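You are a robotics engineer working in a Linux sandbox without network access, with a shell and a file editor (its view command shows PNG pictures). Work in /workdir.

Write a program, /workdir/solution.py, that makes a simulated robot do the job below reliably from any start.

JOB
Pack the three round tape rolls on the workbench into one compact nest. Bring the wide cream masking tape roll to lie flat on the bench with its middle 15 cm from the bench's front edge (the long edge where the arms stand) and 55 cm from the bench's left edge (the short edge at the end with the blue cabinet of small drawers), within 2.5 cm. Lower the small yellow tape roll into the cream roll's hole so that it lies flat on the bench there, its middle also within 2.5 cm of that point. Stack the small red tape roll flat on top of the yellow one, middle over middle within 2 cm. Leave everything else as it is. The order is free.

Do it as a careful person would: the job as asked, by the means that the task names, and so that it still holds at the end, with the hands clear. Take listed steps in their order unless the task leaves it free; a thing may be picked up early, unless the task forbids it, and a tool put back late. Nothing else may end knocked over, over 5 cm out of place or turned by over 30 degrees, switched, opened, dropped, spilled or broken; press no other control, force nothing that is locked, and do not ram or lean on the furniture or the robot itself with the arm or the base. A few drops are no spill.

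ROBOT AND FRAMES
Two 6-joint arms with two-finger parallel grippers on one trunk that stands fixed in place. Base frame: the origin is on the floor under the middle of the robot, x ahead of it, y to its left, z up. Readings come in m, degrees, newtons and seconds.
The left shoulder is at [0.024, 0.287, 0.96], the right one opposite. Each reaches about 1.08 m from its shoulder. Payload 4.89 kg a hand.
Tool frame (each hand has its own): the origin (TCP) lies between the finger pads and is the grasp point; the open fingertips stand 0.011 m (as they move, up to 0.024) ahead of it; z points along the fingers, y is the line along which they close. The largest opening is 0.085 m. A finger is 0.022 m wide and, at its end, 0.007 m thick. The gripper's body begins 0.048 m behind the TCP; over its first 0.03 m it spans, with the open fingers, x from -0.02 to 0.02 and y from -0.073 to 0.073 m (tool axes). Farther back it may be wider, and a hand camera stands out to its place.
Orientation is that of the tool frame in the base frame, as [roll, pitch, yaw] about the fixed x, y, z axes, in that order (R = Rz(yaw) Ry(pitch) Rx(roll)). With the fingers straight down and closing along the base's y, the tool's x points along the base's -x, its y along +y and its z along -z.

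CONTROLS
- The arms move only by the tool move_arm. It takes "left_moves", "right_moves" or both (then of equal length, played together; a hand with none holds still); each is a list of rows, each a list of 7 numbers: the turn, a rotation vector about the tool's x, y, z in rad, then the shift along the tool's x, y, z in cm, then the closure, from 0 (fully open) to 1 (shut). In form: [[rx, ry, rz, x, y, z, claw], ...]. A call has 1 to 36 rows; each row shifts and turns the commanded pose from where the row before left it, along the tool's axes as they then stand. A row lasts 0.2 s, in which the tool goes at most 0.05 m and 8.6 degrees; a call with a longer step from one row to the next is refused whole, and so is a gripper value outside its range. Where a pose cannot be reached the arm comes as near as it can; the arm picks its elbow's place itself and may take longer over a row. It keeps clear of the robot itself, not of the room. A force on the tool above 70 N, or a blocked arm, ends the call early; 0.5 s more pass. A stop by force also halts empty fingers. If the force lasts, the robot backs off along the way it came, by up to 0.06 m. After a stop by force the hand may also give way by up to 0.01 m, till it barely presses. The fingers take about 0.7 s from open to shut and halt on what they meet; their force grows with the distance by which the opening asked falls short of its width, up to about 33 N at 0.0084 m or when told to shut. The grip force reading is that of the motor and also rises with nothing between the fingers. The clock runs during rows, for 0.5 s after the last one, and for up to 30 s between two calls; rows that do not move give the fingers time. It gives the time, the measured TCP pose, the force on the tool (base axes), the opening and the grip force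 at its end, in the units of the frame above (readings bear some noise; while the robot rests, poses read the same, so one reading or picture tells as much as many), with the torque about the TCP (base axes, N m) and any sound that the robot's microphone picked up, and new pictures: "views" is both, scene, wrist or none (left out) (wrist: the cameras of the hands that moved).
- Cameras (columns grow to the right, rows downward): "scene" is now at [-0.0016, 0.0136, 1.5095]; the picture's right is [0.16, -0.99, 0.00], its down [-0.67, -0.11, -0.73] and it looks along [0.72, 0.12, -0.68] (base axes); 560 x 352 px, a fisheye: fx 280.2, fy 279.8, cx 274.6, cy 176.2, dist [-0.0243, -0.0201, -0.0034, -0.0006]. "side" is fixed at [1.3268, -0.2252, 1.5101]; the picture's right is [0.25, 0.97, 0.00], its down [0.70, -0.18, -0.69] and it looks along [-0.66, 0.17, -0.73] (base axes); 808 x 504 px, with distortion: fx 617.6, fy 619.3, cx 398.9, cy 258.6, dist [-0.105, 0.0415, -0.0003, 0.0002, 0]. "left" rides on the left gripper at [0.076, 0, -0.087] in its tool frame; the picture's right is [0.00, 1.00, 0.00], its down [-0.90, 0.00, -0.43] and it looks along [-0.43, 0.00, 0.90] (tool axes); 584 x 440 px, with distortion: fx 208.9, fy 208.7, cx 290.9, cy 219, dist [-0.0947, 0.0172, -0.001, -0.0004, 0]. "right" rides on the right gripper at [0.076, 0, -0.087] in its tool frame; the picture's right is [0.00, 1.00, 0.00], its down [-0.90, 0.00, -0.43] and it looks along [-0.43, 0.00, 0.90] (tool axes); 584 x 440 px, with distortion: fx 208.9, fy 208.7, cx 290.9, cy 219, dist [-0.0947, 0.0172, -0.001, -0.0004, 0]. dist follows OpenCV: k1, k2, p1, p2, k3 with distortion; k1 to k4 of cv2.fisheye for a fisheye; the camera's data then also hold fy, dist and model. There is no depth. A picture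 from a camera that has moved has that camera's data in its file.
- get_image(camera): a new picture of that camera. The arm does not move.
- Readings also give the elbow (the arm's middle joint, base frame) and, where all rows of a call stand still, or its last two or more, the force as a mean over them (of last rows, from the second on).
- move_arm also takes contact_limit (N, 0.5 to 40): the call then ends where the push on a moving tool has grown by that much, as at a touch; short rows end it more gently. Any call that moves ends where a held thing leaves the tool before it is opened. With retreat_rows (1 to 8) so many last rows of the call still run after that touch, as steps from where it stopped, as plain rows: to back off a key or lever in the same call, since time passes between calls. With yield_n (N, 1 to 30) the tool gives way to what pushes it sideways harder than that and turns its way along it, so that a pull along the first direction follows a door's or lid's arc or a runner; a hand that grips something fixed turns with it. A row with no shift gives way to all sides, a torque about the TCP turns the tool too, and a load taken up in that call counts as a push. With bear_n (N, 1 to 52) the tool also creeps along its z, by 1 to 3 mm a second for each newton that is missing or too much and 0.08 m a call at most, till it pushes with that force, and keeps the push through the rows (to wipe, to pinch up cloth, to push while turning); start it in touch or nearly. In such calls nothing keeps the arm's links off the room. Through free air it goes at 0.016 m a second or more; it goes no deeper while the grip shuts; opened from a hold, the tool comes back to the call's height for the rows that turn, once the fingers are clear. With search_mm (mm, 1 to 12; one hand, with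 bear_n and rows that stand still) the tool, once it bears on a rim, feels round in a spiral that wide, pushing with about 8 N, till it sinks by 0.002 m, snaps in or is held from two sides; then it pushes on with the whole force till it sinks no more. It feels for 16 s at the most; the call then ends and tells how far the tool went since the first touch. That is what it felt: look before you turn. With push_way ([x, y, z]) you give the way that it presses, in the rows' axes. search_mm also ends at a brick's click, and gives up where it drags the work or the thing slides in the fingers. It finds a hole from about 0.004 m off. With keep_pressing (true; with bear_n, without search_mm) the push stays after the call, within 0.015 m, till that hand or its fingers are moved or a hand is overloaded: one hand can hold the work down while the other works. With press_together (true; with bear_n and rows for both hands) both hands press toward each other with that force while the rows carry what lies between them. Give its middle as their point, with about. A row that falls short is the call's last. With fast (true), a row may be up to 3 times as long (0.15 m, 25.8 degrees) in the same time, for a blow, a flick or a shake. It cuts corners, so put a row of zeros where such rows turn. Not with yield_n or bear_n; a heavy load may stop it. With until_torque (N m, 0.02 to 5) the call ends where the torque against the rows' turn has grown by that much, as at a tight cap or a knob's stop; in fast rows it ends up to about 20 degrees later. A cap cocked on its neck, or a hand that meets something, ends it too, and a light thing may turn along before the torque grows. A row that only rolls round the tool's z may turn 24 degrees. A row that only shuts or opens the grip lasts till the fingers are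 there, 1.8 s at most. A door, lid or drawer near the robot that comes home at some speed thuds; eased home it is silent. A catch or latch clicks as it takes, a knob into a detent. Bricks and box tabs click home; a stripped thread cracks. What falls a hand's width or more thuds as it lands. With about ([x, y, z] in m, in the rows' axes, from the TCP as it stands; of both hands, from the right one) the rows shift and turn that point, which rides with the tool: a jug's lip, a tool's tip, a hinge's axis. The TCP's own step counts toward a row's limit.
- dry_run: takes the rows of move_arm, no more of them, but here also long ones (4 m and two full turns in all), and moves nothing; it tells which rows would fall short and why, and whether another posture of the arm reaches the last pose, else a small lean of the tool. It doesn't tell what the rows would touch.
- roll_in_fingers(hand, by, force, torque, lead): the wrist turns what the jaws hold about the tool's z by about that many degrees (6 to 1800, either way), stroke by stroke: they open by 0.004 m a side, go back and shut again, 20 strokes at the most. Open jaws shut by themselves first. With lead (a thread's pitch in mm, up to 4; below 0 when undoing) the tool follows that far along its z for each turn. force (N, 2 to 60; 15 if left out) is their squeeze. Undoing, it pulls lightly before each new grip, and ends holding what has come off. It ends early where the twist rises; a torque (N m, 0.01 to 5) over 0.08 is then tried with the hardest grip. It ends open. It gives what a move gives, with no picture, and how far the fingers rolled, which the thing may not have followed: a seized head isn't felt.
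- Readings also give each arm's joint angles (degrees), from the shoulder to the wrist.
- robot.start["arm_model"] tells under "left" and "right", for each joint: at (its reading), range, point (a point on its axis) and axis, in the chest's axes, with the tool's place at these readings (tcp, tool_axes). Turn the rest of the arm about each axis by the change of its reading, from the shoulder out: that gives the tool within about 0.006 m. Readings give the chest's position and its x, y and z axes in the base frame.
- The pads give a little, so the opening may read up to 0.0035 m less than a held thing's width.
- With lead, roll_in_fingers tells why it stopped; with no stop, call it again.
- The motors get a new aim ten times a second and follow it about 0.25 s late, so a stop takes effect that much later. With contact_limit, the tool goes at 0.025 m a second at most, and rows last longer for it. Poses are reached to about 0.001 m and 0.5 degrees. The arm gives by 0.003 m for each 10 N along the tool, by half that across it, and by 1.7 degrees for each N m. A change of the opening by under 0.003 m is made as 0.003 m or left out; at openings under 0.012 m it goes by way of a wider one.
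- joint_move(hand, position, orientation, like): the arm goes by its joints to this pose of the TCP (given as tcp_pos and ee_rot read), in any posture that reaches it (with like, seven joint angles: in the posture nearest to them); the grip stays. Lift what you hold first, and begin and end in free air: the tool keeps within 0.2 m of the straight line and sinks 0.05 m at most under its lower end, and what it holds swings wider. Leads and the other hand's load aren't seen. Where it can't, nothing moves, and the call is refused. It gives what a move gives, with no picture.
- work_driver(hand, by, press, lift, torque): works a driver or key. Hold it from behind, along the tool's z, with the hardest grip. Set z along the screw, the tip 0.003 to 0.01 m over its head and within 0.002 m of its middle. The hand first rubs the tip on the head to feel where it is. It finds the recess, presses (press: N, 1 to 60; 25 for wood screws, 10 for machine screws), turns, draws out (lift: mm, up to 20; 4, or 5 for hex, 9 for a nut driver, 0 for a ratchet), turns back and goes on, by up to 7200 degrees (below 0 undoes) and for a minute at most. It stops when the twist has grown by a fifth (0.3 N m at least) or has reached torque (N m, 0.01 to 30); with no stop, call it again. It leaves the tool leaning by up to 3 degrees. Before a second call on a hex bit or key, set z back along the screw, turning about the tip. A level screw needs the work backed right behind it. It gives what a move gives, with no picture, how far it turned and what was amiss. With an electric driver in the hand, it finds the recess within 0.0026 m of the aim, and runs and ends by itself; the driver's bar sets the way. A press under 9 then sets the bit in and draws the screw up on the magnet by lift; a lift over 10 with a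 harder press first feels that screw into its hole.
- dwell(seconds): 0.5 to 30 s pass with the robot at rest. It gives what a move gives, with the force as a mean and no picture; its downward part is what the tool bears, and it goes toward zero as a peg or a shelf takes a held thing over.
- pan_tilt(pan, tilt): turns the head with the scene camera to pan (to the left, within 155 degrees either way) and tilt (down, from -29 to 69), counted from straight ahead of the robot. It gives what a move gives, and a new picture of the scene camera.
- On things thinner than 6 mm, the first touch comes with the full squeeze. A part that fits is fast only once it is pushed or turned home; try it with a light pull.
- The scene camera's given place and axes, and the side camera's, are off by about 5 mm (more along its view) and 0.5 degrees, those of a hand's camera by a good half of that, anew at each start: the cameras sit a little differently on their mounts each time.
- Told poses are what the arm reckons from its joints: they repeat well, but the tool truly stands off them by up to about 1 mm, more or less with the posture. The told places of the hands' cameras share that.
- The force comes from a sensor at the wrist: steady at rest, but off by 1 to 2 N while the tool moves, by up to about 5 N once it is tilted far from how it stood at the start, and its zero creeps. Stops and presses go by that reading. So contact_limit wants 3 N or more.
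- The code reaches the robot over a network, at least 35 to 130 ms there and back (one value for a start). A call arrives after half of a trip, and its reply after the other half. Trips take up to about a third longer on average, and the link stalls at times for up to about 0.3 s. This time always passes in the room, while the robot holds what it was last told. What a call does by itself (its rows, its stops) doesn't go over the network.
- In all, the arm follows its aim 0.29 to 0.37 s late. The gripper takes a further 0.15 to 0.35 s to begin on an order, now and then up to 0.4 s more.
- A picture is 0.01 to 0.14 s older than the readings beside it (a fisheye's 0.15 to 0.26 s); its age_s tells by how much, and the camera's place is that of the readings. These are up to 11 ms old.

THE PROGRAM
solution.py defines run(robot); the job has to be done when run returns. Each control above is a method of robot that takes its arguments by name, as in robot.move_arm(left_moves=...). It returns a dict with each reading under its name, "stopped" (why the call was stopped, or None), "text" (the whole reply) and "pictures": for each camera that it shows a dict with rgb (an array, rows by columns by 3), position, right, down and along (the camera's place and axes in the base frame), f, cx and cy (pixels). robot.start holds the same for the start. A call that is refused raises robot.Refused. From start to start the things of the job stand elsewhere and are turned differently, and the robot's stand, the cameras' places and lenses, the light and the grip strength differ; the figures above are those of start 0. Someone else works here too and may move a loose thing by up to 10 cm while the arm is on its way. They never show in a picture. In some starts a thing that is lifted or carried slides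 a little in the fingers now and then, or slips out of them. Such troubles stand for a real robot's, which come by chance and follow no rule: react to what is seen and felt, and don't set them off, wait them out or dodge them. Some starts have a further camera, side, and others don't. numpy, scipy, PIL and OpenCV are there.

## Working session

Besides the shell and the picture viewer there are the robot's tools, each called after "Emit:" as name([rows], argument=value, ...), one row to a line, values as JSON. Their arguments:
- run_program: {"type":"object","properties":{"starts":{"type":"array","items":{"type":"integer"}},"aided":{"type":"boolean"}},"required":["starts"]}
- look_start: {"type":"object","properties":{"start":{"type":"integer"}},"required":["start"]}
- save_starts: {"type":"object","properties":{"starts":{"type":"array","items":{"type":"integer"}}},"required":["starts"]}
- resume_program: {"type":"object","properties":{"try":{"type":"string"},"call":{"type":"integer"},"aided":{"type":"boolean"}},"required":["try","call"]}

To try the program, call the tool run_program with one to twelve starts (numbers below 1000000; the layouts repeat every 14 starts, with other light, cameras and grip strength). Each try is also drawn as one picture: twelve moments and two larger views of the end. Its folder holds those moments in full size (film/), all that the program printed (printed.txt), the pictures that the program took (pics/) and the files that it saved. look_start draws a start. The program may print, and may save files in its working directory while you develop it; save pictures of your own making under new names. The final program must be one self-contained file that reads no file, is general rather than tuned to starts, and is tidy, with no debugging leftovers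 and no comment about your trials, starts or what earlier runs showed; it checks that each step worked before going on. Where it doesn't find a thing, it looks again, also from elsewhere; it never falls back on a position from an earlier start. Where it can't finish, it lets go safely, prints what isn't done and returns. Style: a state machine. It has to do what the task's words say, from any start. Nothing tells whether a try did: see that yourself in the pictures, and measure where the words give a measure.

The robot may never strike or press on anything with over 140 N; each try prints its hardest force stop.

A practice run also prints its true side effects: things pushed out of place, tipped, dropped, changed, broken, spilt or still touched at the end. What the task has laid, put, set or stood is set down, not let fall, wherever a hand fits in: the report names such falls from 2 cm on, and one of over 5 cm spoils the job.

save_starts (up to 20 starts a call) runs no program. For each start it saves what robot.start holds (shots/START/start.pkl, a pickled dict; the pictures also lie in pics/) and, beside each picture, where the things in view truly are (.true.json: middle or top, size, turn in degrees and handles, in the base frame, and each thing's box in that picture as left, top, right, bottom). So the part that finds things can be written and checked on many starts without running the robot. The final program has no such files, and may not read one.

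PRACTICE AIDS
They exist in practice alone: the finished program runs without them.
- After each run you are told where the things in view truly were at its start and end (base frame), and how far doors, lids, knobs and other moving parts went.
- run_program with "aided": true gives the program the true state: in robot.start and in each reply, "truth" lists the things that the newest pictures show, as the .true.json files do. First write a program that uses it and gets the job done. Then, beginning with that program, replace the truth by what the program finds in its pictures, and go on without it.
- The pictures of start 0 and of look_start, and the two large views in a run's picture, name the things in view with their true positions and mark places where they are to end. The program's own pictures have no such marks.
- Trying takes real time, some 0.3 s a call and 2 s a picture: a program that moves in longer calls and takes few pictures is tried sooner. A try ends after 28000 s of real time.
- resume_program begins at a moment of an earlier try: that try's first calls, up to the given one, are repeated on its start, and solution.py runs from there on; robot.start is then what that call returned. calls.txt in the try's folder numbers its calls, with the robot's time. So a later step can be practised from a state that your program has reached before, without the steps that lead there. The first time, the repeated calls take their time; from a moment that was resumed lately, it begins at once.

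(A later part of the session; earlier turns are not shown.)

View /workdir/pics/m_side.png

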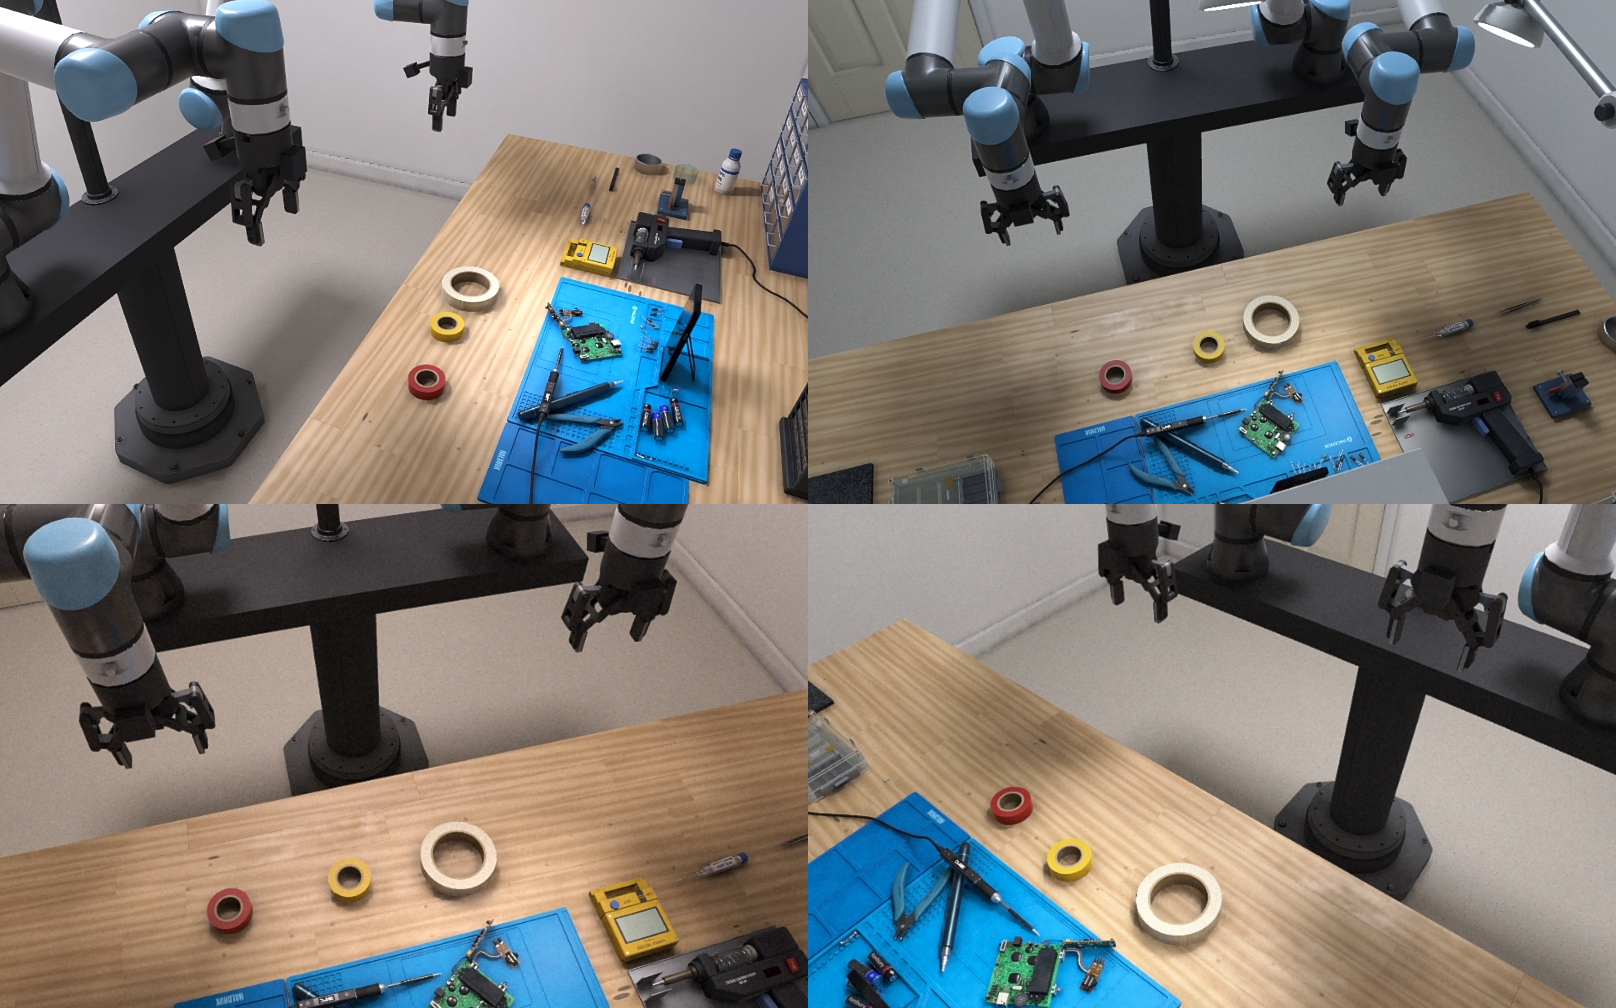

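View /workdir/pics/m_wrist.png

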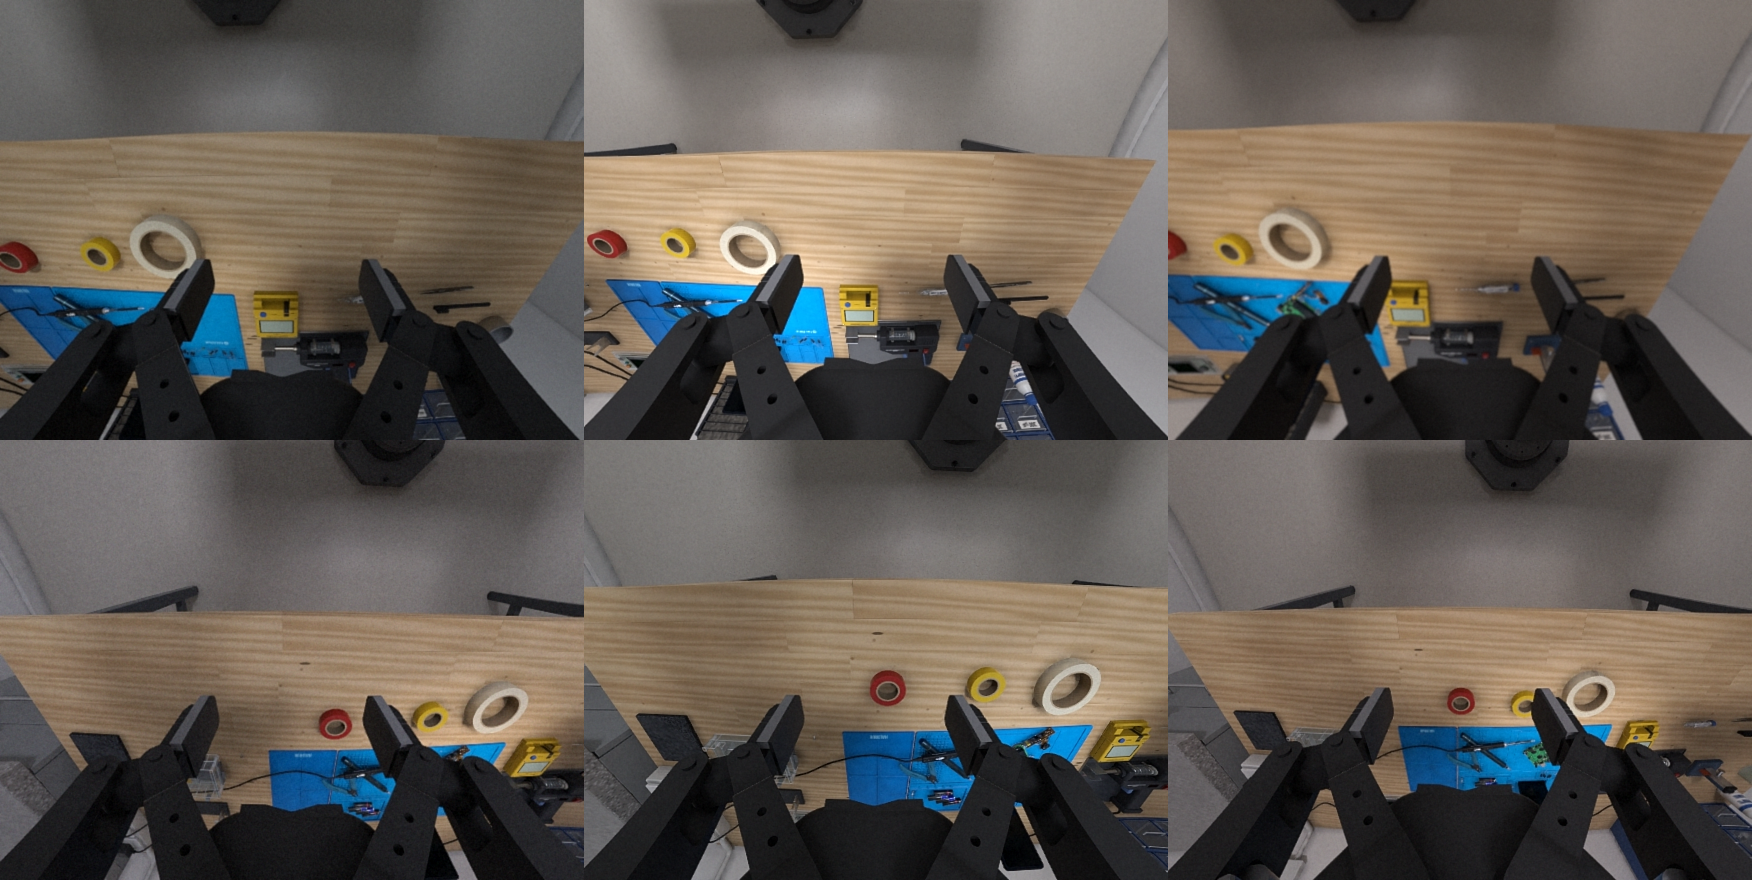

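```bash
cd /workdir; mkdir -p dev; cat > dev/base.py <<'E'
import pickle
import numpy as np
from scipy.spatial.transform import Rotation as Rot

def down(yaw=0.0, lean=0.0):
    return Rot.from_euler('z', yaw, degrees=True) * Rot.from_euler('y', 180 - lean, degrees=True)

class Arm:
    def __init__(s, robot, name, st):
        s.r, s.n, s.st, s.claw = robot, name, st, 0.0
    @property
    def p(s): return np.array(s.st['last'][s.n + '_tcp_pos'])
    @property
    def R(s): return Rot.from_euler('xyz', s.st['last'][s.n + '_ee_rot'], degrees=True)
    def rows(s, p, R, step=0.04, claw=None):
        p0, R0 = s.p, s.R
        rv = (R0.inv() * R).as_rotvec()
        n = int(max(1, np.ceil(np.linalg.norm(p - p0) / step), np.ceil(np.linalg.norm(rv) / 0.14)))
        out = []
        for i in range(n):
            Ri = R0 * Rot.from_rotvec(rv * i / n)
            out.append([*(rv / n), *(Ri.inv().apply((p - p0) / n) * 100), s.claw if claw is None else claw])
        return [[float(v) for v in r] for r in out]
    def call(s, rows, **kw):
        r = s.r.move_arm(**{s.n + '_moves': rows}, **kw)
        s.st['last'] = r
        return r
    def go(s, p, R=None, step=0.04, hold=1, tag='', **kw):
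        p = np.array(p, float); R = s.R if R is None else R
        r = s.call(s.rows(p, R, step) + [[0, 0, 0, 0, 0, 0, s.claw]] * hold, **kw)
        print(tag, s.n, 'go', p.round(4), 'err', ((s.p - p) * 1000).round(1), 'rot', np.degrees((R.inv() * s.R).magnitude()).round(2),
              'F', r[s.n + '_contact_force'], 'w', r[s.n + '_width'], r[s.n + '_finger_force'], r['stopped'], 't', r['time'])
        return r
    def grip(s, claw, **kw):
        s.claw = claw
        r = s.call([[0, 0, 0, 0, 0, 0, claw]] * 2, **kw)
        print(s.n, 'grip', claw, 'w', r[s.n + '_width'], r[s.n + '_finger_force'], 'F', r[s.n + '_contact_force'], s.p, r['stopped'], 't', r['time'])
        return r
E
cat > dev/e1.py <<'E'
def run(robot):
    st = {'last': robot.start}
    L, Rr = Arm(robot, 'left', st), Arm(robot, 'right', st)
    print(robot.start['truth'])
    for p in ([0.875,0.2,0.81],[0.882,-0.026,0.81],[0.876,-0.17,0.81],[0.85,0.0,0.81],[0.85,0.0,0.95],[0.85,0.0,1.05]):
        rows = L.rows(np.array(p), down(), 0.04)
        r = robot.dry_run(left_moves=rows)
        print(p, {k:v for k,v in r.items() if k!='text'} , r['text'])
    r = robot.dry_run(right_moves=Rr.rows(np.array([0.875,0.2,0.81]), down(), 0.04)); print(r['text'])
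    r = L.go([0.75,0.45,1.02], down(), views='wrist')
    print(r['text']); print(list(r))
    L.go([0.78,0.25,0.9], down(40), views='wrist')
    for c in (0.2,0.4,0.6,0.8,0.9,1.0):
        L.grip(c, views='wrist')
    L.go([0.80,0.25,0.83], down(0))
    r=L.go([0.80,0.25,0.79], down(0), step=0.004, contact_limit=4)
    print(r['text'])
    L.go(L.p, down(0))
    L.go([0.80,0.25,0.83], down(0))
    for c in (0.6,0.25,0.0):
        L.grip(c)
        L.go([0.80,0.25,0.78], down(0), step=0.003, contact_limit=4)
        L.go([0.80,0.25,0.82], down(0))
    L.go([0.84,0.05,0.9], down(0), views='both')
    L.go([0.84,0.05,0.86], down(0), views='wrist')
    L.go([0.84,0.05,0.9], down(-60), views='wrist')
    L.go([0.7,0.3,1.0], down(0))
    Rr.go([0.876,-0.17,0.95], down(0), views='wrist')
    Rr.go([0.876,-0.17,0.86], down(0), views='wrist')
    Rr.grip(1.0, views='wrist')
    Rr.go([0.876,-0.17,0.83], down(0), views='wrist')
    Rr.go([0.876,-0.17,0.809], down(0), step=0.004, contact_limit=5, views='both')
    Rr.grip(0.85)
    Rr.grip(0.75, views='both')
    Rr.go([0.876,-0.17,0.86], down(0), step=0.02, views='both')
    Rr.go([0.80,-0.1,0.86], down(30), views='both')
    Rr.go([0.80,-0.1,0.80], down(30), step=0.004, contact_limit=4, views='both')
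    Rr.grip(1.0)
    Rr.go([0.80,-0.1,0.9], down(30), step=0.02, views='both')
E
cat dev/base.py dev/e1.py > solution.py
```

```text
(no output)
```

Emit:
run_program(starts=[0], aided=true)

```text
start 0: the program ran to its end; ended at 71 s after 44 calls; force stops 0; side effects: none; picture: runs/002_start0/film.png
truly, at the start (base frame, m): masking tape middle [0.882, -0.026, 0.792], turned 61.0 degrees; workbench front strip top [0.855, -0.1, 0.78], turned -90.0 degrees; insulating tape middle [0.876, -0.17, 0.789], turned 173.0 degrees; insulating tape middle [0.862, -0.303, 0.789], turned -136.0 degrees
truly, at the end (base frame, m): masking tape middle [0.921, -0.078, 0.792], turned 61.0 degrees; workbench front strip top [0.855, -0.1, 0.78], turned -90.0 degrees; insulating tape middle [0.876, -0.169, 0.789], turned 174.0 degrees; insulating tape middle [0.862, -0.303, 0.789], turned -136.0 degrees; brown power board middle [1.041, -0.035, 0.792], turned to -0.0 degrees (shut -12.0, open 35.0); old 100 F capacitor c11 middle [1.047, -0.01, 0.786], turned -71.0 degrees; old 100 F capacitor c10 middle [1.044, -0.003, 0.786], turned -71.0 degrees; four-wire ribbon middle [1.058, -0.029, 0.788], turned to 0.0 degrees (shut -35.0, open 5.0); old 10 F capacitor c3 middle [1.084, -0.091, 0.789], turned -55.0 degrees; brown headphone board middle [1.07, 0.002, 0.786], turned to 0.0 degrees (shut -30.0, open 30.0); soldering iron middle [1.069, -0.2, 0.797], turned -89.0 degrees; green circuit board middle [1.109, -0.063, 0.789], turned -55.0 degrees; electric screwdriver middle [1.101, -0.225, 0.79], turned -135.0 degrees; tester key middle [1.045, 0.166, 0.807], slid to -0.0 (shut 0.0, open 0.002); wire nippers middle [1.132, -0.256, 0.786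], turned -90.0 degrees; solder wire dispenser middle [1.026, 0.344, 0.788], turned -87.0 degrees
truly, parts that move: tweezers leg turns from 0 (shut) to 4 (open) degrees: -0 at the start, -0 to -0 on the way, -0 at the end; tester spring contact slides from 0 (shut) to 2 (open) mm: -0 at the start, -0 to -0 on the way, -0 at the end; tester key slides from 0 (shut) to 2 (open) mm: -0 at the start, -0 to -0 on the way, -0 at the end; brown headphone board turns from -30 (shut) to 30 (open) degrees: 0 at the start, 0 to 0 on the way, 0 at the end; brown power board turns from -12 (shut) to 35 (open) degrees: -0 at the start, -0 to -0 on the way, -0 at the end; four-wire ribbon turns from -35 (shut) to 5 (open) degrees: 0 at the start, 0 to 0 on the way, 0 at the end; desoldering gun switch turns from -12 (shut) to 12 (open) degrees: -12 at the start, -12 to -12 on the way, -12 at the end; volume wheel turns from 0 (shut) to 240 (open) degrees: -0 at the start, -0 to -0 on the way, -0 at the end
eft go [0.8  0.25 0.78] err [ 0.7  0.1 17.9] rot 0.0 F [-0.5, -0.1, 0.5] w 0.064 0.0 stopped in row 10 (left hand): the force on the tool changed by as much as was asked; the commanded pose now lies on the row's line, as far along as the tool got t 30.3
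 left go [0.8  0.25 0.82] err [-0.7  0.   0. ] rot 0.1 F [-0.1, -0.1, -0.1] w 0.064 0.0 None t 31.4
left grip 0.0 w 0.0847 0.0 F [0.2, 0.2, -0.1] [0.7993 0.25   0.82  ] None t 33.1
 left go [0.8  0.25 0.78] err [-0.5  0.  11.1] rot 0.0 F [0.2, -0.5, 1.0] w 0.0851 0.3 stopped in row 12 (left hand): the force on the tool changed by as much as was asked; the commanded pose now lies on the row's line, as far along as the tool got t 36.1
 left go [0.8  0.25 0.82] err [ 0.3  0.1 -0.3] rot 0.1 F [-0.1, -0.1, -0.2] w 0.0847 0.0 None t 37.2
 left go [0.84 0.05 0.9 ] err [ 0.  -0.5  0.4] rot 0.0 F [0.0, -0.1, 0.0] w 0.0847 0.0 None t 39.3
 left go [0.84 0.05 0.86] err [0.  0.7 0.2] rot 0.41 F [0.2, 0.1, 0.0] w 0.0847 0.0 None t 40.6
 left go [0.84 0.05 0.9 ] err [-0.3 -0.6  0.3] rot 0.32 F [-0.2, -0.2, -0.4] w 0.0847 0.0 None t 43.0
 left go [0.7 0.3 1. ] err [ 1.   0.1 -0.4] rot 0.62 F [-0.3, 0.1, -0.4] w 0.0847 0.1 None t 45.5
 right go [ 0.876 -0.17   0.95 ] err [0.2 0.4 1. ] rot 0.1 F [0.6, -0.2, 0.5] w 0.0851 0.0 None t 49.1
 right go [ 0.876 -0.17   0.86 ] err [-1.1 -0.2 -0.5] rot 0.1 F [1.0, 0.3, 0.6] w 0.0851 0.0 None t 50.5
right grip 1.0 w 0.0 23.5 F [0.4, 0.0, 0.6] [ 0.8761 -0.1702  0.8586] None t 53.3
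 right go [ 0.876 -0.17   0.83 ] err [-0.8 -0.1 -0.1] rot 0.1 F [0.3, -0.1, 0.6] w 0.0 24.3 None t 54.4
 right go [ 0.876 -0.17   0.809] err [ 0.1 -0.2  0.5] rot 0.41 F [0.9, 0.3, 0.4] w 0.0 23.8 None t 56.5
right grip 0.85 w 0.0131 0.0 F [1.0, 0.0, 2.2] [ 0.8761 -0.1703  0.8102] None t 58.0
right grip 0.75 w 0.0217 0.1 F [0.9, 0.1, 0.3] [ 0.8759 -0.1703  0.8099] None t 60.6
 right go [ 0.876 -0.17   0.86 ] err [ 0.2  0.4 -0.1] rot 0.1 F [1.1, 0.6, -0.2] w 0.0217 0.0 None t 62.1
 right go [ 0.8  -0.1   0.86] err [ 0.5  0.3 -0.8] rot 0.25 F [0.4, 0.2, 0.1] w 0.0217 0.1 None t 63.8
 right go [ 0.8 -0.1  0.8] err [0.4 0.4 3.9] rot 0.17 F [0.9, 0.2, 1.1] w 0.0217 0.1 stopped in row 16 (right hand): the force on the tool changed by as much as was asked; the commanded pose now lies on the row's line, as far along as the tool got t 67.7
right grip 1.0 w 0.0 26.8 F [0.5, -0.1, 0.3] [ 0.8004 -0.0996  0.8039] None t 69.2
 right go [ 0.8 -0.1  0.9] err [ 0.3  0.  -0.3] rot 0.17 F [0.4, 0.0, 0.1] w 0.0 26.2 None t 71.1
```

```bash
cd /workdir; R=runs/002_start0; ls $R $R/pics | grep -v json | tr '\n' ' '; head -c 7000 $R/printed.txt | tail -c 6300
```

```text
runs/002_start0: calls.txt film film.png pics printed.txt solution.py  runs/002_start0/pics: 000_left.png 000_right.png 000_scene.png 000_side.png 008_left.png 009_left.png 011_left.png 012_left.png 013_left.png 014_left.png 016_left.png 017_left.png 035_left.png 035_scene.png 036_left.png 037_left.png 040_right.png 041_right.png 043_right.png 044_right.png 045_right.png 045_scene.png 047_right.png 047_scene.png 048_right.png 048_scene.png 049_right.png 049_scene.png 050_right.png 050_scene.png 052_right.png 052_scene.png 25], 'yaw': 61.0, 'tilt': 0, 'foot_top_z': [0.78, 0.805]}, {'name': 'workbench front strip', 'top': [0.855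, -0.1, 0.78], 'size': [1.2, 0.24], 'yaw': -90.0}, {'name': 'insulating tape', 'centre': [0.876, -0.17, 0.789], 'size': [0.062, 0.062, 0.019], 'yaw': 173.0, 'tilt': 0, 'foot_top_z': [0.78, 0.799]}, {'name': 'insulating tape', 'centre': [0.862, -0.303, 0.789], 'size': [0.062, 0.062, 0.019], 'yaw': -136.0, 'tilt': 0, 'foot_top_z': [0.78, 0.799]}], 'pictures': {}} every row is in reach
[0.882, -0.026, 0.81] {'stopped': None, 'left hand would fall short': 'row 10 (row 10: joint 3 at its end (1 is at the shoulder); short by 0.014 m and 0.0 degrees; no clear posture reaches the last pose from here; it does with the tool turned by [0.0, -30.0, 0.0] degrees about the base axes)', 'truth': [{'name': 'masking tape', 'centre': [0.882, -0.026, 0.792], 'size': [0.112, 0.112, 0.025], 'yaw': 61.0, 'tilt': 0, 'foot_top_z': [0.78, 0.805]}, {'name': 'workbench front strip', 'top': [0.855, -0.1, 0.78], 'size': [1.2, 0.24], 'yaw': -90.0}, {'name': 'insulating tape', 'centre': [0.876, -0.17, 0.789], 'size': [0.062, 0.062, 0.019], 'yaw': 173.0, 'tilt': 0, 'foot_top_z': [0.78, 0.799]}, {'name': 'insulating tape', 'centre': [0.862, -0.303, 0.789], 'size': [0.062, 0.062, 0.019], 'yaw': -136.0, 'tilt': 0, 'foot_top_z': [0.78, 0.799]}], 'pictures': {}} left hand would fall short: row 10 (row 10: joint 3 at its end (1 is at the shoulder); short by 0.014 m and 0.0 degrees; no clear posture reaches the last pose from here; it does with the tool turned by [0.0, -30.0, 0.0] degrees about the base axes)
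[0.876, -0.17, 0.81] {'stopped': None, 'left hand would fall short': 'row 10, 11, 12 (row 10: joint 3 at its end (1 is at the shoulder); short by 0.024 m and 0.0 degrees; no clear posture reaches the last pose from here)', 'truth': [{'name': 'masking tape', 'centre': [0.882, -0.026, 0.792], 'size': [0.112, 0.112, 0.025], 'yaw': 61.0, 'tilt': 0, 'foot_top_z': [0.78, 0.805]}, {'name': 'workbench front strip', 'top': [0.855, -0.1, 0.78], 'size': [1.2, 0.24], 'yaw': -90.0}, {'name': 'insulating tape', 'centre': [0.876, -0.17, 0.789], 'size': [0.062, 0.062, 0.019], 'yaw': 173.0, 'tilt': 0, 'foot_top_z': [0.78, 0.799]}, {'name': 'insulating tape', 'centre': [0.862, -0.303, 0.789], 'size': [0.062, 0.062, 0.019], 'yaw': -136.0, 'tilt': 0, 'foot_top_z': [0.78, 0.799]}], 'pictures': {}} left hand would fall short: row 10, 11, 12 (row 10: joint 3 at its end (1 is at the shoulder); short by 0.024 m and 0.0 degrees; no clear posture reaches the last pose from here)
[0.85, 0.0, 0.81] {'stopped': None, 'every row is in reach': '', 'truth': [{'name': 'masking tape', 'centre': [0.882, -0.026, 0.792], 'size': [0.112, 0.112, 0.025], 'yaw': 61.0, 'tilt': 0, 'foot_top_z': [0.78, 0.805]}, {'name': 'workbench front strip', 'top': [0.855, -0.1, 0.78], 'size': [1.2, 0.24], 'yaw': -90.0}, {'name': 'insulating tape', 'centre': [0.876, -0.17, 0.789], 'size': [0.062, 0.062, 0.019], 'yaw': 173.0, 'tilt': 0, 'foot_top_z': [0.78, 0.799]}, {'name': 'insulating tape', 'centre': [0.862, -0.303, 0.789], 'size': [0.062, 0.062, 0.019], 'yaw': -136.0, 'tilt': 0, 'foot_top_z': [0.78, 0.799]}], 'pictures': {}} every row is in reach
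[0.85, 0.0, 0.95] {'stopped': None, 'every row is in reach': '', 'truth': [{'name': 'masking tape', 'centre': [0.882, -0.026, 0.792], 'size': [0.112, 0.112, 0.025], 'yaw': 61.0, 'tilt': 0, 'foot_top_z': [0.78, 0.805]}, {'name': 'workbench front strip', 'top': [0.855, -0.1, 0.78], 'size': [1.2, 0.24], 'yaw': -90.0}, {'name': 'insulating tape', 'centre': [0.876, -0.17, 0.789], 'size': [0.062, 0.062, 0.019], 'yaw': 173.0, 'tilt': 0, 'foot_top_z': [0.78, 0.799]}, {'name': 'insulating tape', 'centre': [0.862, -0.303, 0.789], 'size': [0.062, 0.062, 0.019], 'yaw': -136.0, 'tilt': 0, 'foot_top_z': [0.78, 0.799]}], 'pictures': {}} every row is in reach
[0.85, 0.0, 1.05] {'stopped': None, 'left hand would fall short': 'row 8 (row 8: joint 3 at its end (1 is at the shoulder); short by 0.035 m and 0.0 degrees; no clear posture reaches the last pose from here; it does with the tool turned by [0.0, -30.0, 0.0] degrees about the base axes)', 'truth': [{'name': 'masking tape', 'centre': [0.882, -0.026, 0.792], 'size': [0.112, 0.112, 0.025], 'yaw': 61.0, 'tilt': 0, 'foot_top_z': [0.78, 0.805]}, {'name': 'workbench front strip', 'top': [0.855, -0.1, 0.78], 'size': [1.2, 0.24], 'yaw': -90.0}, {'name': 'insulating tape', 'centre': [0.876, -0.17, 0.789], 'size': [0.062, 0.062, 0.019], 'yaw': 173.0, 'tilt': 0, 'foot_top_z': [0.78, 0.799]}, {'name': 'insulating tape', 'centre': [0.862, -0.303, 0.789], 'size': [0.062, 0.062, 0.019], 'yaw': -136.0, 'tilt': 0, 'foot_top_z': [0.78, 0.799]}], 'pictures': {}} left hand would fall short: row 8 (row 8: joint 3 at its end (1 is at the shoulder); short by 0.035 m and 0.0 degrees; no clear posture reaches the last pose from here; it does with the tool turned by [0.0, -30.0, 0.0] degrees about the base axes)
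right hand would fall short: row 14, 15, 16, 17 (row 14: joint 3 at its end (1 is at the shoulder); short by 0.021 m and 0.0 degrees; no clear posture reaches the last pose from here)
 left go [0.75 0.45 1.02] err [-0.2  0.5 -0.2] rot 0.1 F [0.1, -0.6, 0.1] w 0.0851 0.0 None t 3.0
time: 3.0
left_tcp_pos: [0.7498, 0.4505, 1.0198]
left_ee_rot: [-179.9, 0.0, -180.0]
left_contact_force: [0.1, -0.6, 0.1]
left_torque: [0.07, 0.01, 0.0]
left_width: 0.0851
left_finger_force: 0.0
left_joint angles: [-13.7, 27.0, 0.0, 74.2, 101.2, 89.9, -13.8]
left_elbow: [0.249, 0.459, 1.3391]
right_tcp_pos: [0.6503, -0.3883, 1.0555]
right_ee_rot: [-179.9, 0.0, -180.0]
right_contact_force: [0.3, -0.4, 0.3]
right_torque: [0.07, 0.06, 0.0]
right_width: 0.0851
right_finger_force: 0.0
right_joint angles: [-10.0, 12.4, 0.0, 89.0, 101.4, 90.1, -10.0]
right_elbow: [0.151, -0.429, 1.3749]
left joints allow a turn about the tool's z of: [160.0, -180.0]
chest position: [0.0002, -0.0, 0.9601]
chest axes: [[1.0, 0.0001, 0.0], [-0.0001, 1.0, 0.0], [0.0, 0.0, 1.0]]
head pan, tilt: [9.2, 43.0]
['stopped', 'text', 'time', 'left_tcp_pos', 'left_ee_rot', 'left_contact_force', 'left_torque', 'left_width', 'left_finger_force', 'left_joint angles', 'left_elbow', 'right_tcp_pos', 'right_ee_rot', 'right_contact_force', 'right_torque', 'right_width', 'r
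```

```bash
cd /workdir; R=runs/002_start0; grep -E "^ ?(left|right) (go|grip)" $R/printed.txt | head -16 | cut -c1-150
cat > dev/mont.py <<'E'
import sys
from PIL import Image, ImageDraw
def mont(out, files, cols=3, crop=None, scale=1):
    ims=[Image.open(f).convert('RGB') for f in files]
    if crop: ims=[i.crop(crop) for i in ims]
    if scale!=1: ims=[i.resize((int(i.width*scale),int(i.height*scale)),Image.LANCZOS) for i in ims]
    w=max(i.width for i in ims);h=max(i.height for i in ims)
    W=Image.new('RGB',(w*cols,h*((len(ims)+cols-1)//cols)))
    for k,(i,f) in enumerate(zip(ims,files)):
        ImageDraw.Draw(i).text((3,3),f.split('/')[-1],fill=(0,255,0))
        W.paste(i,(w*(k%cols),h*(k//cols)))
    W.save(out)
if __name__=='__main__':
    mont(sys.argv[1],sys.argv[3:],int(sys.argv[2]))
E
cd $R/pics; python3 /workdir/dev/mont.py /workdir/pics/a.png 3 008_left.png 035_left.png 036_left.png 037_left.png 040_right.png 041_right.png 044_right.png 045_right.png 047_right.png
```

```text
 left go [0.75 0.45 1.02] err [-0.2  0.5 -0.2] rot 0.1 F [0.1, -0.6, 0.1] w 0.0851 0.0 None t 3.0
 left go [0.78 0.25 0.9 ] err [0.3 0.3 0.5] rot 0.1 F [0.0, 0.4, 0.2] w 0.0851 0.0 None t 5.1
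left grip 0.2 w 0.0684 0.0 F [0.1, -0.2, 0.3] [0.7803 0.2502 0.8999] None t 6.6
left grip 0.4 w 0.0511 0.1 F [-0.2, 0.1, 0.2] [0.7803 0.2502 0.8999] None t 8.3
left grip 0.6 w 0.0344 0.1 F [0.0, 0.2, 0.2] [0.7803 0.2502 0.8999] None t 9.8
left grip 0.8 w 0.0173 0.0 F [-0.2, 0.0, -0.1] [0.7803 0.2502 0.8999] None t 11.2
left grip 0.9 w 0.0087 0.1 F [0.0, 0.1, 0.1] [0.7803 0.2502 0.8999] None t 12.7
left grip 1.0 w 0.0 26.6 F [-0.2, -0.2, 0.2] [0.7803 0.2502 0.8999] None t 14.2
 left go [0.8  0.25 0.83] err [ 0.2  0.3 -0.3] rot 0.14 F [-0.1, 0.0, -0.1] w 0.0 26.9 None t 16.1
 left go [0.8  0.25 0.79] err [ 0.2  0.4 14. ] rot 0.1 F [0.3, -0.3, 1.0] w 0.0 26.7 stopped in row 9 (left hand): the force on the tool changed by as
 left go [0.8002 0.2504 0.804 ] err [0. 0. 0.] rot 0.1 F [0.3, -0.2, 0.3] w 0.0 26.5 None t 19.5
 left go [0.8  0.25 0.83] err [ 0.1 -0.5 -0.5] rot 0.1 F [-0.1, 0.1, -0.3] w 0.0 26.3 None t 20.6
left grip 0.6 w 0.034 0.1 F [-0.3, -0.3, -0.2] [0.8    0.2495 0.8295] None t 22.3
 left go [0.8  0.25 0.78] err [ 0.4 -0.4 23.4] rot 0.1 F [0.2, 0.1, 0.2] w 0.034 0.1 stopped in row 12 (left hand): the force on the tool changed by a
 left go [0.8  0.25 0.82] err [-0.6  0.5 -0.2] rot 0.41 F [0.1, 0.2, -0.5] w 0.034 0.0 None t 26.2
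left grip 0.25 w 0.064 0.1 F [-0.4, 0.0, -0.2] [0.7994 0.2504 0.8198] None t 27.7
```

View /workdir/pics/a.png

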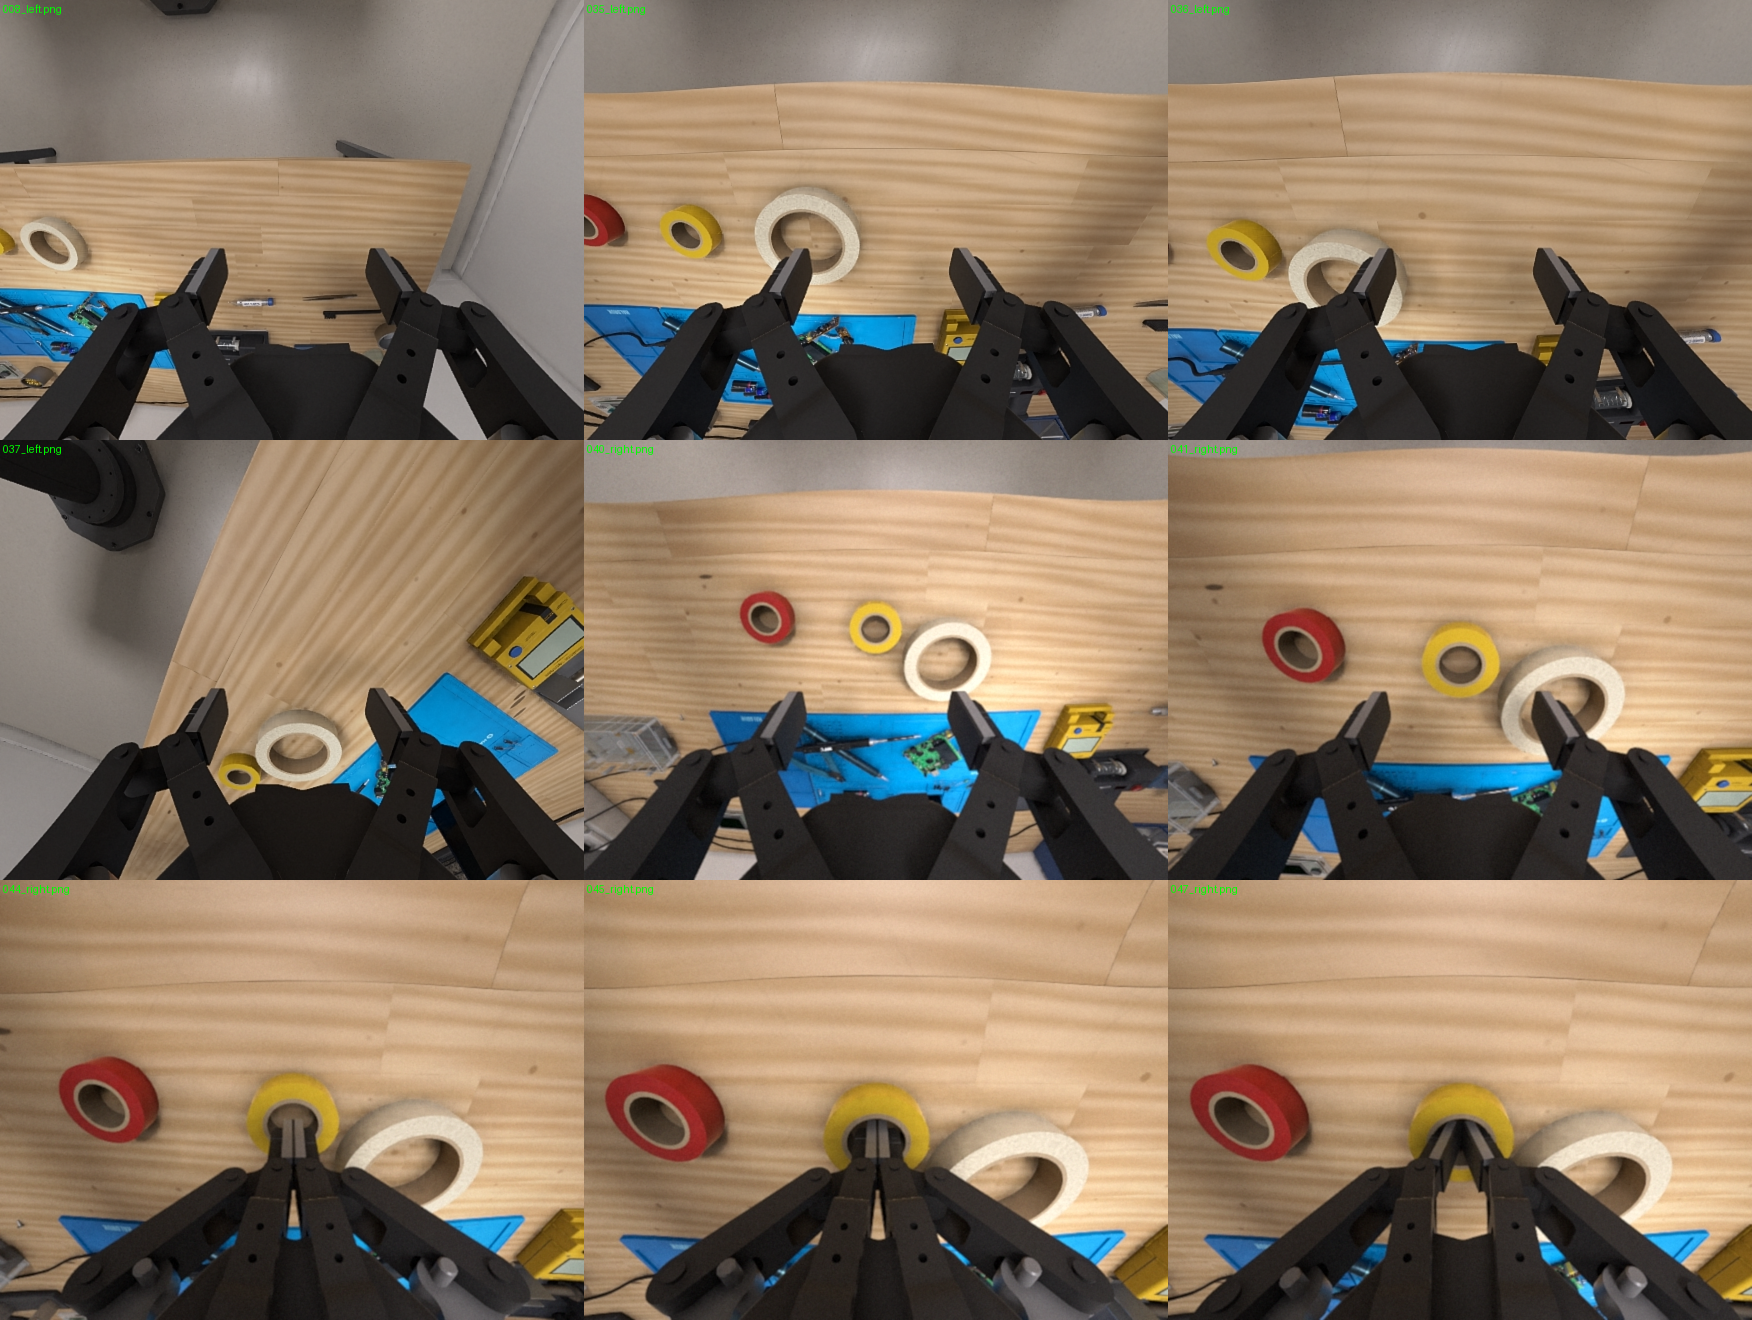

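```bash
cd /workdir; cat > dev/e2.py <<'E'
Z=0.78
def tip(w): return np.sqrt(0.0572**2-(w/2-0.006)**2)-0.0329
LOG=[]
def run(robot):
    st = {'last': robot.start}
    L, Rr = Arm(robot, 'left', st), Arm(robot, 'right', st)
    pos={}; tilt={}
    def upd(r,tag=''):
        small=[t for t in r['truth'] if t['name']=='insulating tape']
        for t in r['truth']:
            if t['name']=='masking tape': pos['cream']=np.array(t['centre']); tilt['cream']=t['tilt']
            if t['name'].startswith('workbench'): pos['goal']=np.array(t['top'])+[0.02,0.3,0]
        if 'yellow' not in pos:
            small.sort(key=lambda t:t['centre'][1]); pos['red'],pos['yellow']=[np.array(t['centre']) for t in small]
        elif len(small)==2:
            a,b=[np.array(t['centre']) for t in small]
            d=lambda u,v:min(np.linalg.norm(u-v),0.05)
            if d(a,pos['red'])+d(b,pos['yellow'])>d(b,pos['red'])+d(a,pos['yellow']): small=small[::-1]
            for k,t in zip(('red','yellow'),small): pos[k]=np.array(t['centre']); tilt[k]=t['tilt']
        elif len(small)==1:
            k=cur[0] if cur[0]!='cream' else 'yellow'
            other='red' if k=='yellow' else 'yellow'
            if np.linalg.norm(pos[other]-small[0]['centre'])<0.004: k=other
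            pos[k]=np.array(small[0]['centre']); tilt[k]=small[0]['tilt']
        if r['pictures']:
            LOG.append(dict(tag=tag,r={k:v for k,v in r.items() if k not in('truth','text')},pos={k:v.copy() for k,v in pos.items()},tilt=dict(tilt),truth=r['truth']))
        return r
    cur=['cream']
    def rel(A,k,tag):
        print('   ',tag,k,'at',pos[k],'tilt',tilt.get(k),'in tool',(A.R.inv().apply(pos[k]-A.p)*1000).round(1))
    def reach(A,p):
        return np.hypot(p[0]-0.06,p[1]-(0.42 if A is L else -0.42))
    def pick(A,k,wall,h):
        cur[0]=k
        H={'cream':0.025}.get(k,0.019); rw={'cream':0.046}.get(k,0.0213)
        def plan():
            c=pos[k].copy(); base=np.array([0.06,0.42 if A is L else -0.42])
            az=np.degrees(np.arctan2(*(c[:2]-base)[::-1])); lean=0
            yaw=az
            if wall:
                yaw=az+90 if A is L else az-90
                p=c-rw*np.array([np.cos(np.radians(az)),np.sin(np.radians(az)),0])
                if reach(A,p)>0.895:
                    yaw=az; lean=25; p=c+rw*down(yaw).apply([0,1,0])
            else:
                p=c.copy()
                if reach(A,p)>0.89: lean=20
            R=down(yaw,lean)
            p[2]=Z+h+0.011*np.sin(np.radians(lean))
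            p=p-R.apply([0,0,tip(0.02 if wall else 0.062)])
            return p,R
        for attempt in range(3):
            p,R=plan(); A.claw=(1-(0.036 if k!='cream' else 0.046)/0.085) if wall else 0
            c0=pos[k].copy()
            upd(A.go(p+[0,0,0.07],R,views='wrist',tag='hover'),'hover')
            if np.linalg.norm(c0-pos[k])>0.003: print('MOVED',k,c0,pos[k]); continue
            upd(A.go(p+[0,0,0.032],R,views='wrist',tag='low'),'low')
            if np.linalg.norm(c0-pos[k])>0.003: print('MOVED',k,c0,pos[k]); continue
            break
        r=A.go(p,R,step=0.004,contact_limit=5,tag='down')
        upd(A.grip(1.0,views='wrist'),'gripped'); rel(A,k,'gripped')
        upd(A.go(A.p+[0,0,0.04],R,step=0.015,views='wrist',tag='lift'),'lifted'); rel(A,k,'lifted')
    def carry(A,k,xy,R=None):
        R=A.R if R is None else R
        for i in range(2):
            off=R.apply(A.R.inv().apply(pos[k]-A.p))
            p=np.array([xy[0]-off[0],xy[1]-off[1],A.p[2]])
            if i and np.linalg.norm(p-A.p)<0.002: break
            upd(A.go(p,R,step=0.025,views='wrist',tag='carry'),'carried'); rel(A,k,'carried')
    def release(A,k,by):
        w=st['last'][A.n+'_width']
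        upd(A.grip(max(0,1-(w+by)/0.085),views='wrist'),'released'); rel(A,k,'released')
        upd(A.go(A.p+[0,0,0.06],step=0.015,views='wrist',tag='up'),'up'); rel(A,k,'up')
    def setdown(A,k,dz):
        A.go(A.p-[0,0,dz],step=0.004,contact_limit=4,tag='set')
    def turned(A,by): return Rot.from_euler('z',by,degrees=True)*A.R
    try:
        upd(robot.start,'start')
        upd(robot.pan_tilt(pan=0,tilt=42),'head')
        goal=pos['goal']; relay=goal+[-0.07,0,0]; relay[1]=0
        rows=[L.rows(np.array([0.72,0.52,1.02]),down()),Rr.rows(np.array([0.70,-0.3,1.0]),down())]
        n=max(map(len,rows))+1
        rows=[r+[[0]*7]*(n-len(r)) for r in rows]
        st['last']=upd(robot.move_arm(left_moves=rows[0],right_moves=rows[1],views='both'),'survey')
        upd(L.go([goal[0]-0.03,goal[1]+0.33,0.98],down(),views='wrist'),'corner')
        Rr.go([0.6,-0.45,1.0],down())
        pick(L,'cream',True,0.004); carry(L,'cream',goal); setdown(L,'cream',0.05); release(L,'cream',0.02)
        for k in ('yellow','red'):
            L.go([0.68,0.35,0.95],down())
            pick(Rr,k,False,0.003); carry(Rr,k,relay); setdown(Rr,k,0.05); release(Rr,k,0.03)
            Rr.go([0.68,-0.35,0.95],down())
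            pick(L,k,k=='yellow',0.007 if k=='yellow' else 0.009)
            c=pos['cream'].copy()
            carry(L,k,c)
            if k=='yellow':
                dz=pos[k][2]-0.0095-(Z+0.021)
                setdown(L,k,dz)
                d=pos[k]*0+L.R.apply([0,1,0]); d*=np.sign(d@(c-L.p))
                upd(L.go(L.p+d*0.007,step=0.003,views='wrist',tag='shift'),'shift'); print('cream',pos['cream']-c, pos[k]-c)
                setdown(L,k,0.03); release(L,k,0.005); print('cream',pos['cream']-c, pos[k]-c)
            else:
                setdown(L,k,0.05); release(L,k,0.03); print('cream',pos['cream']-c, pos[k]-c)
            L.claw=0
            upd(L.go(goal+[0,0,0.12],down(),views='wrist'),'check')
        upd(L.go([0.68,0.4,0.97],down(),views='both'),'end')
    finally:
        pickle.dump(LOG,open('log.pkl','wb'))
E
cat dev/base.py dev/e2.py > solution.py
```

```text
(no output)
```

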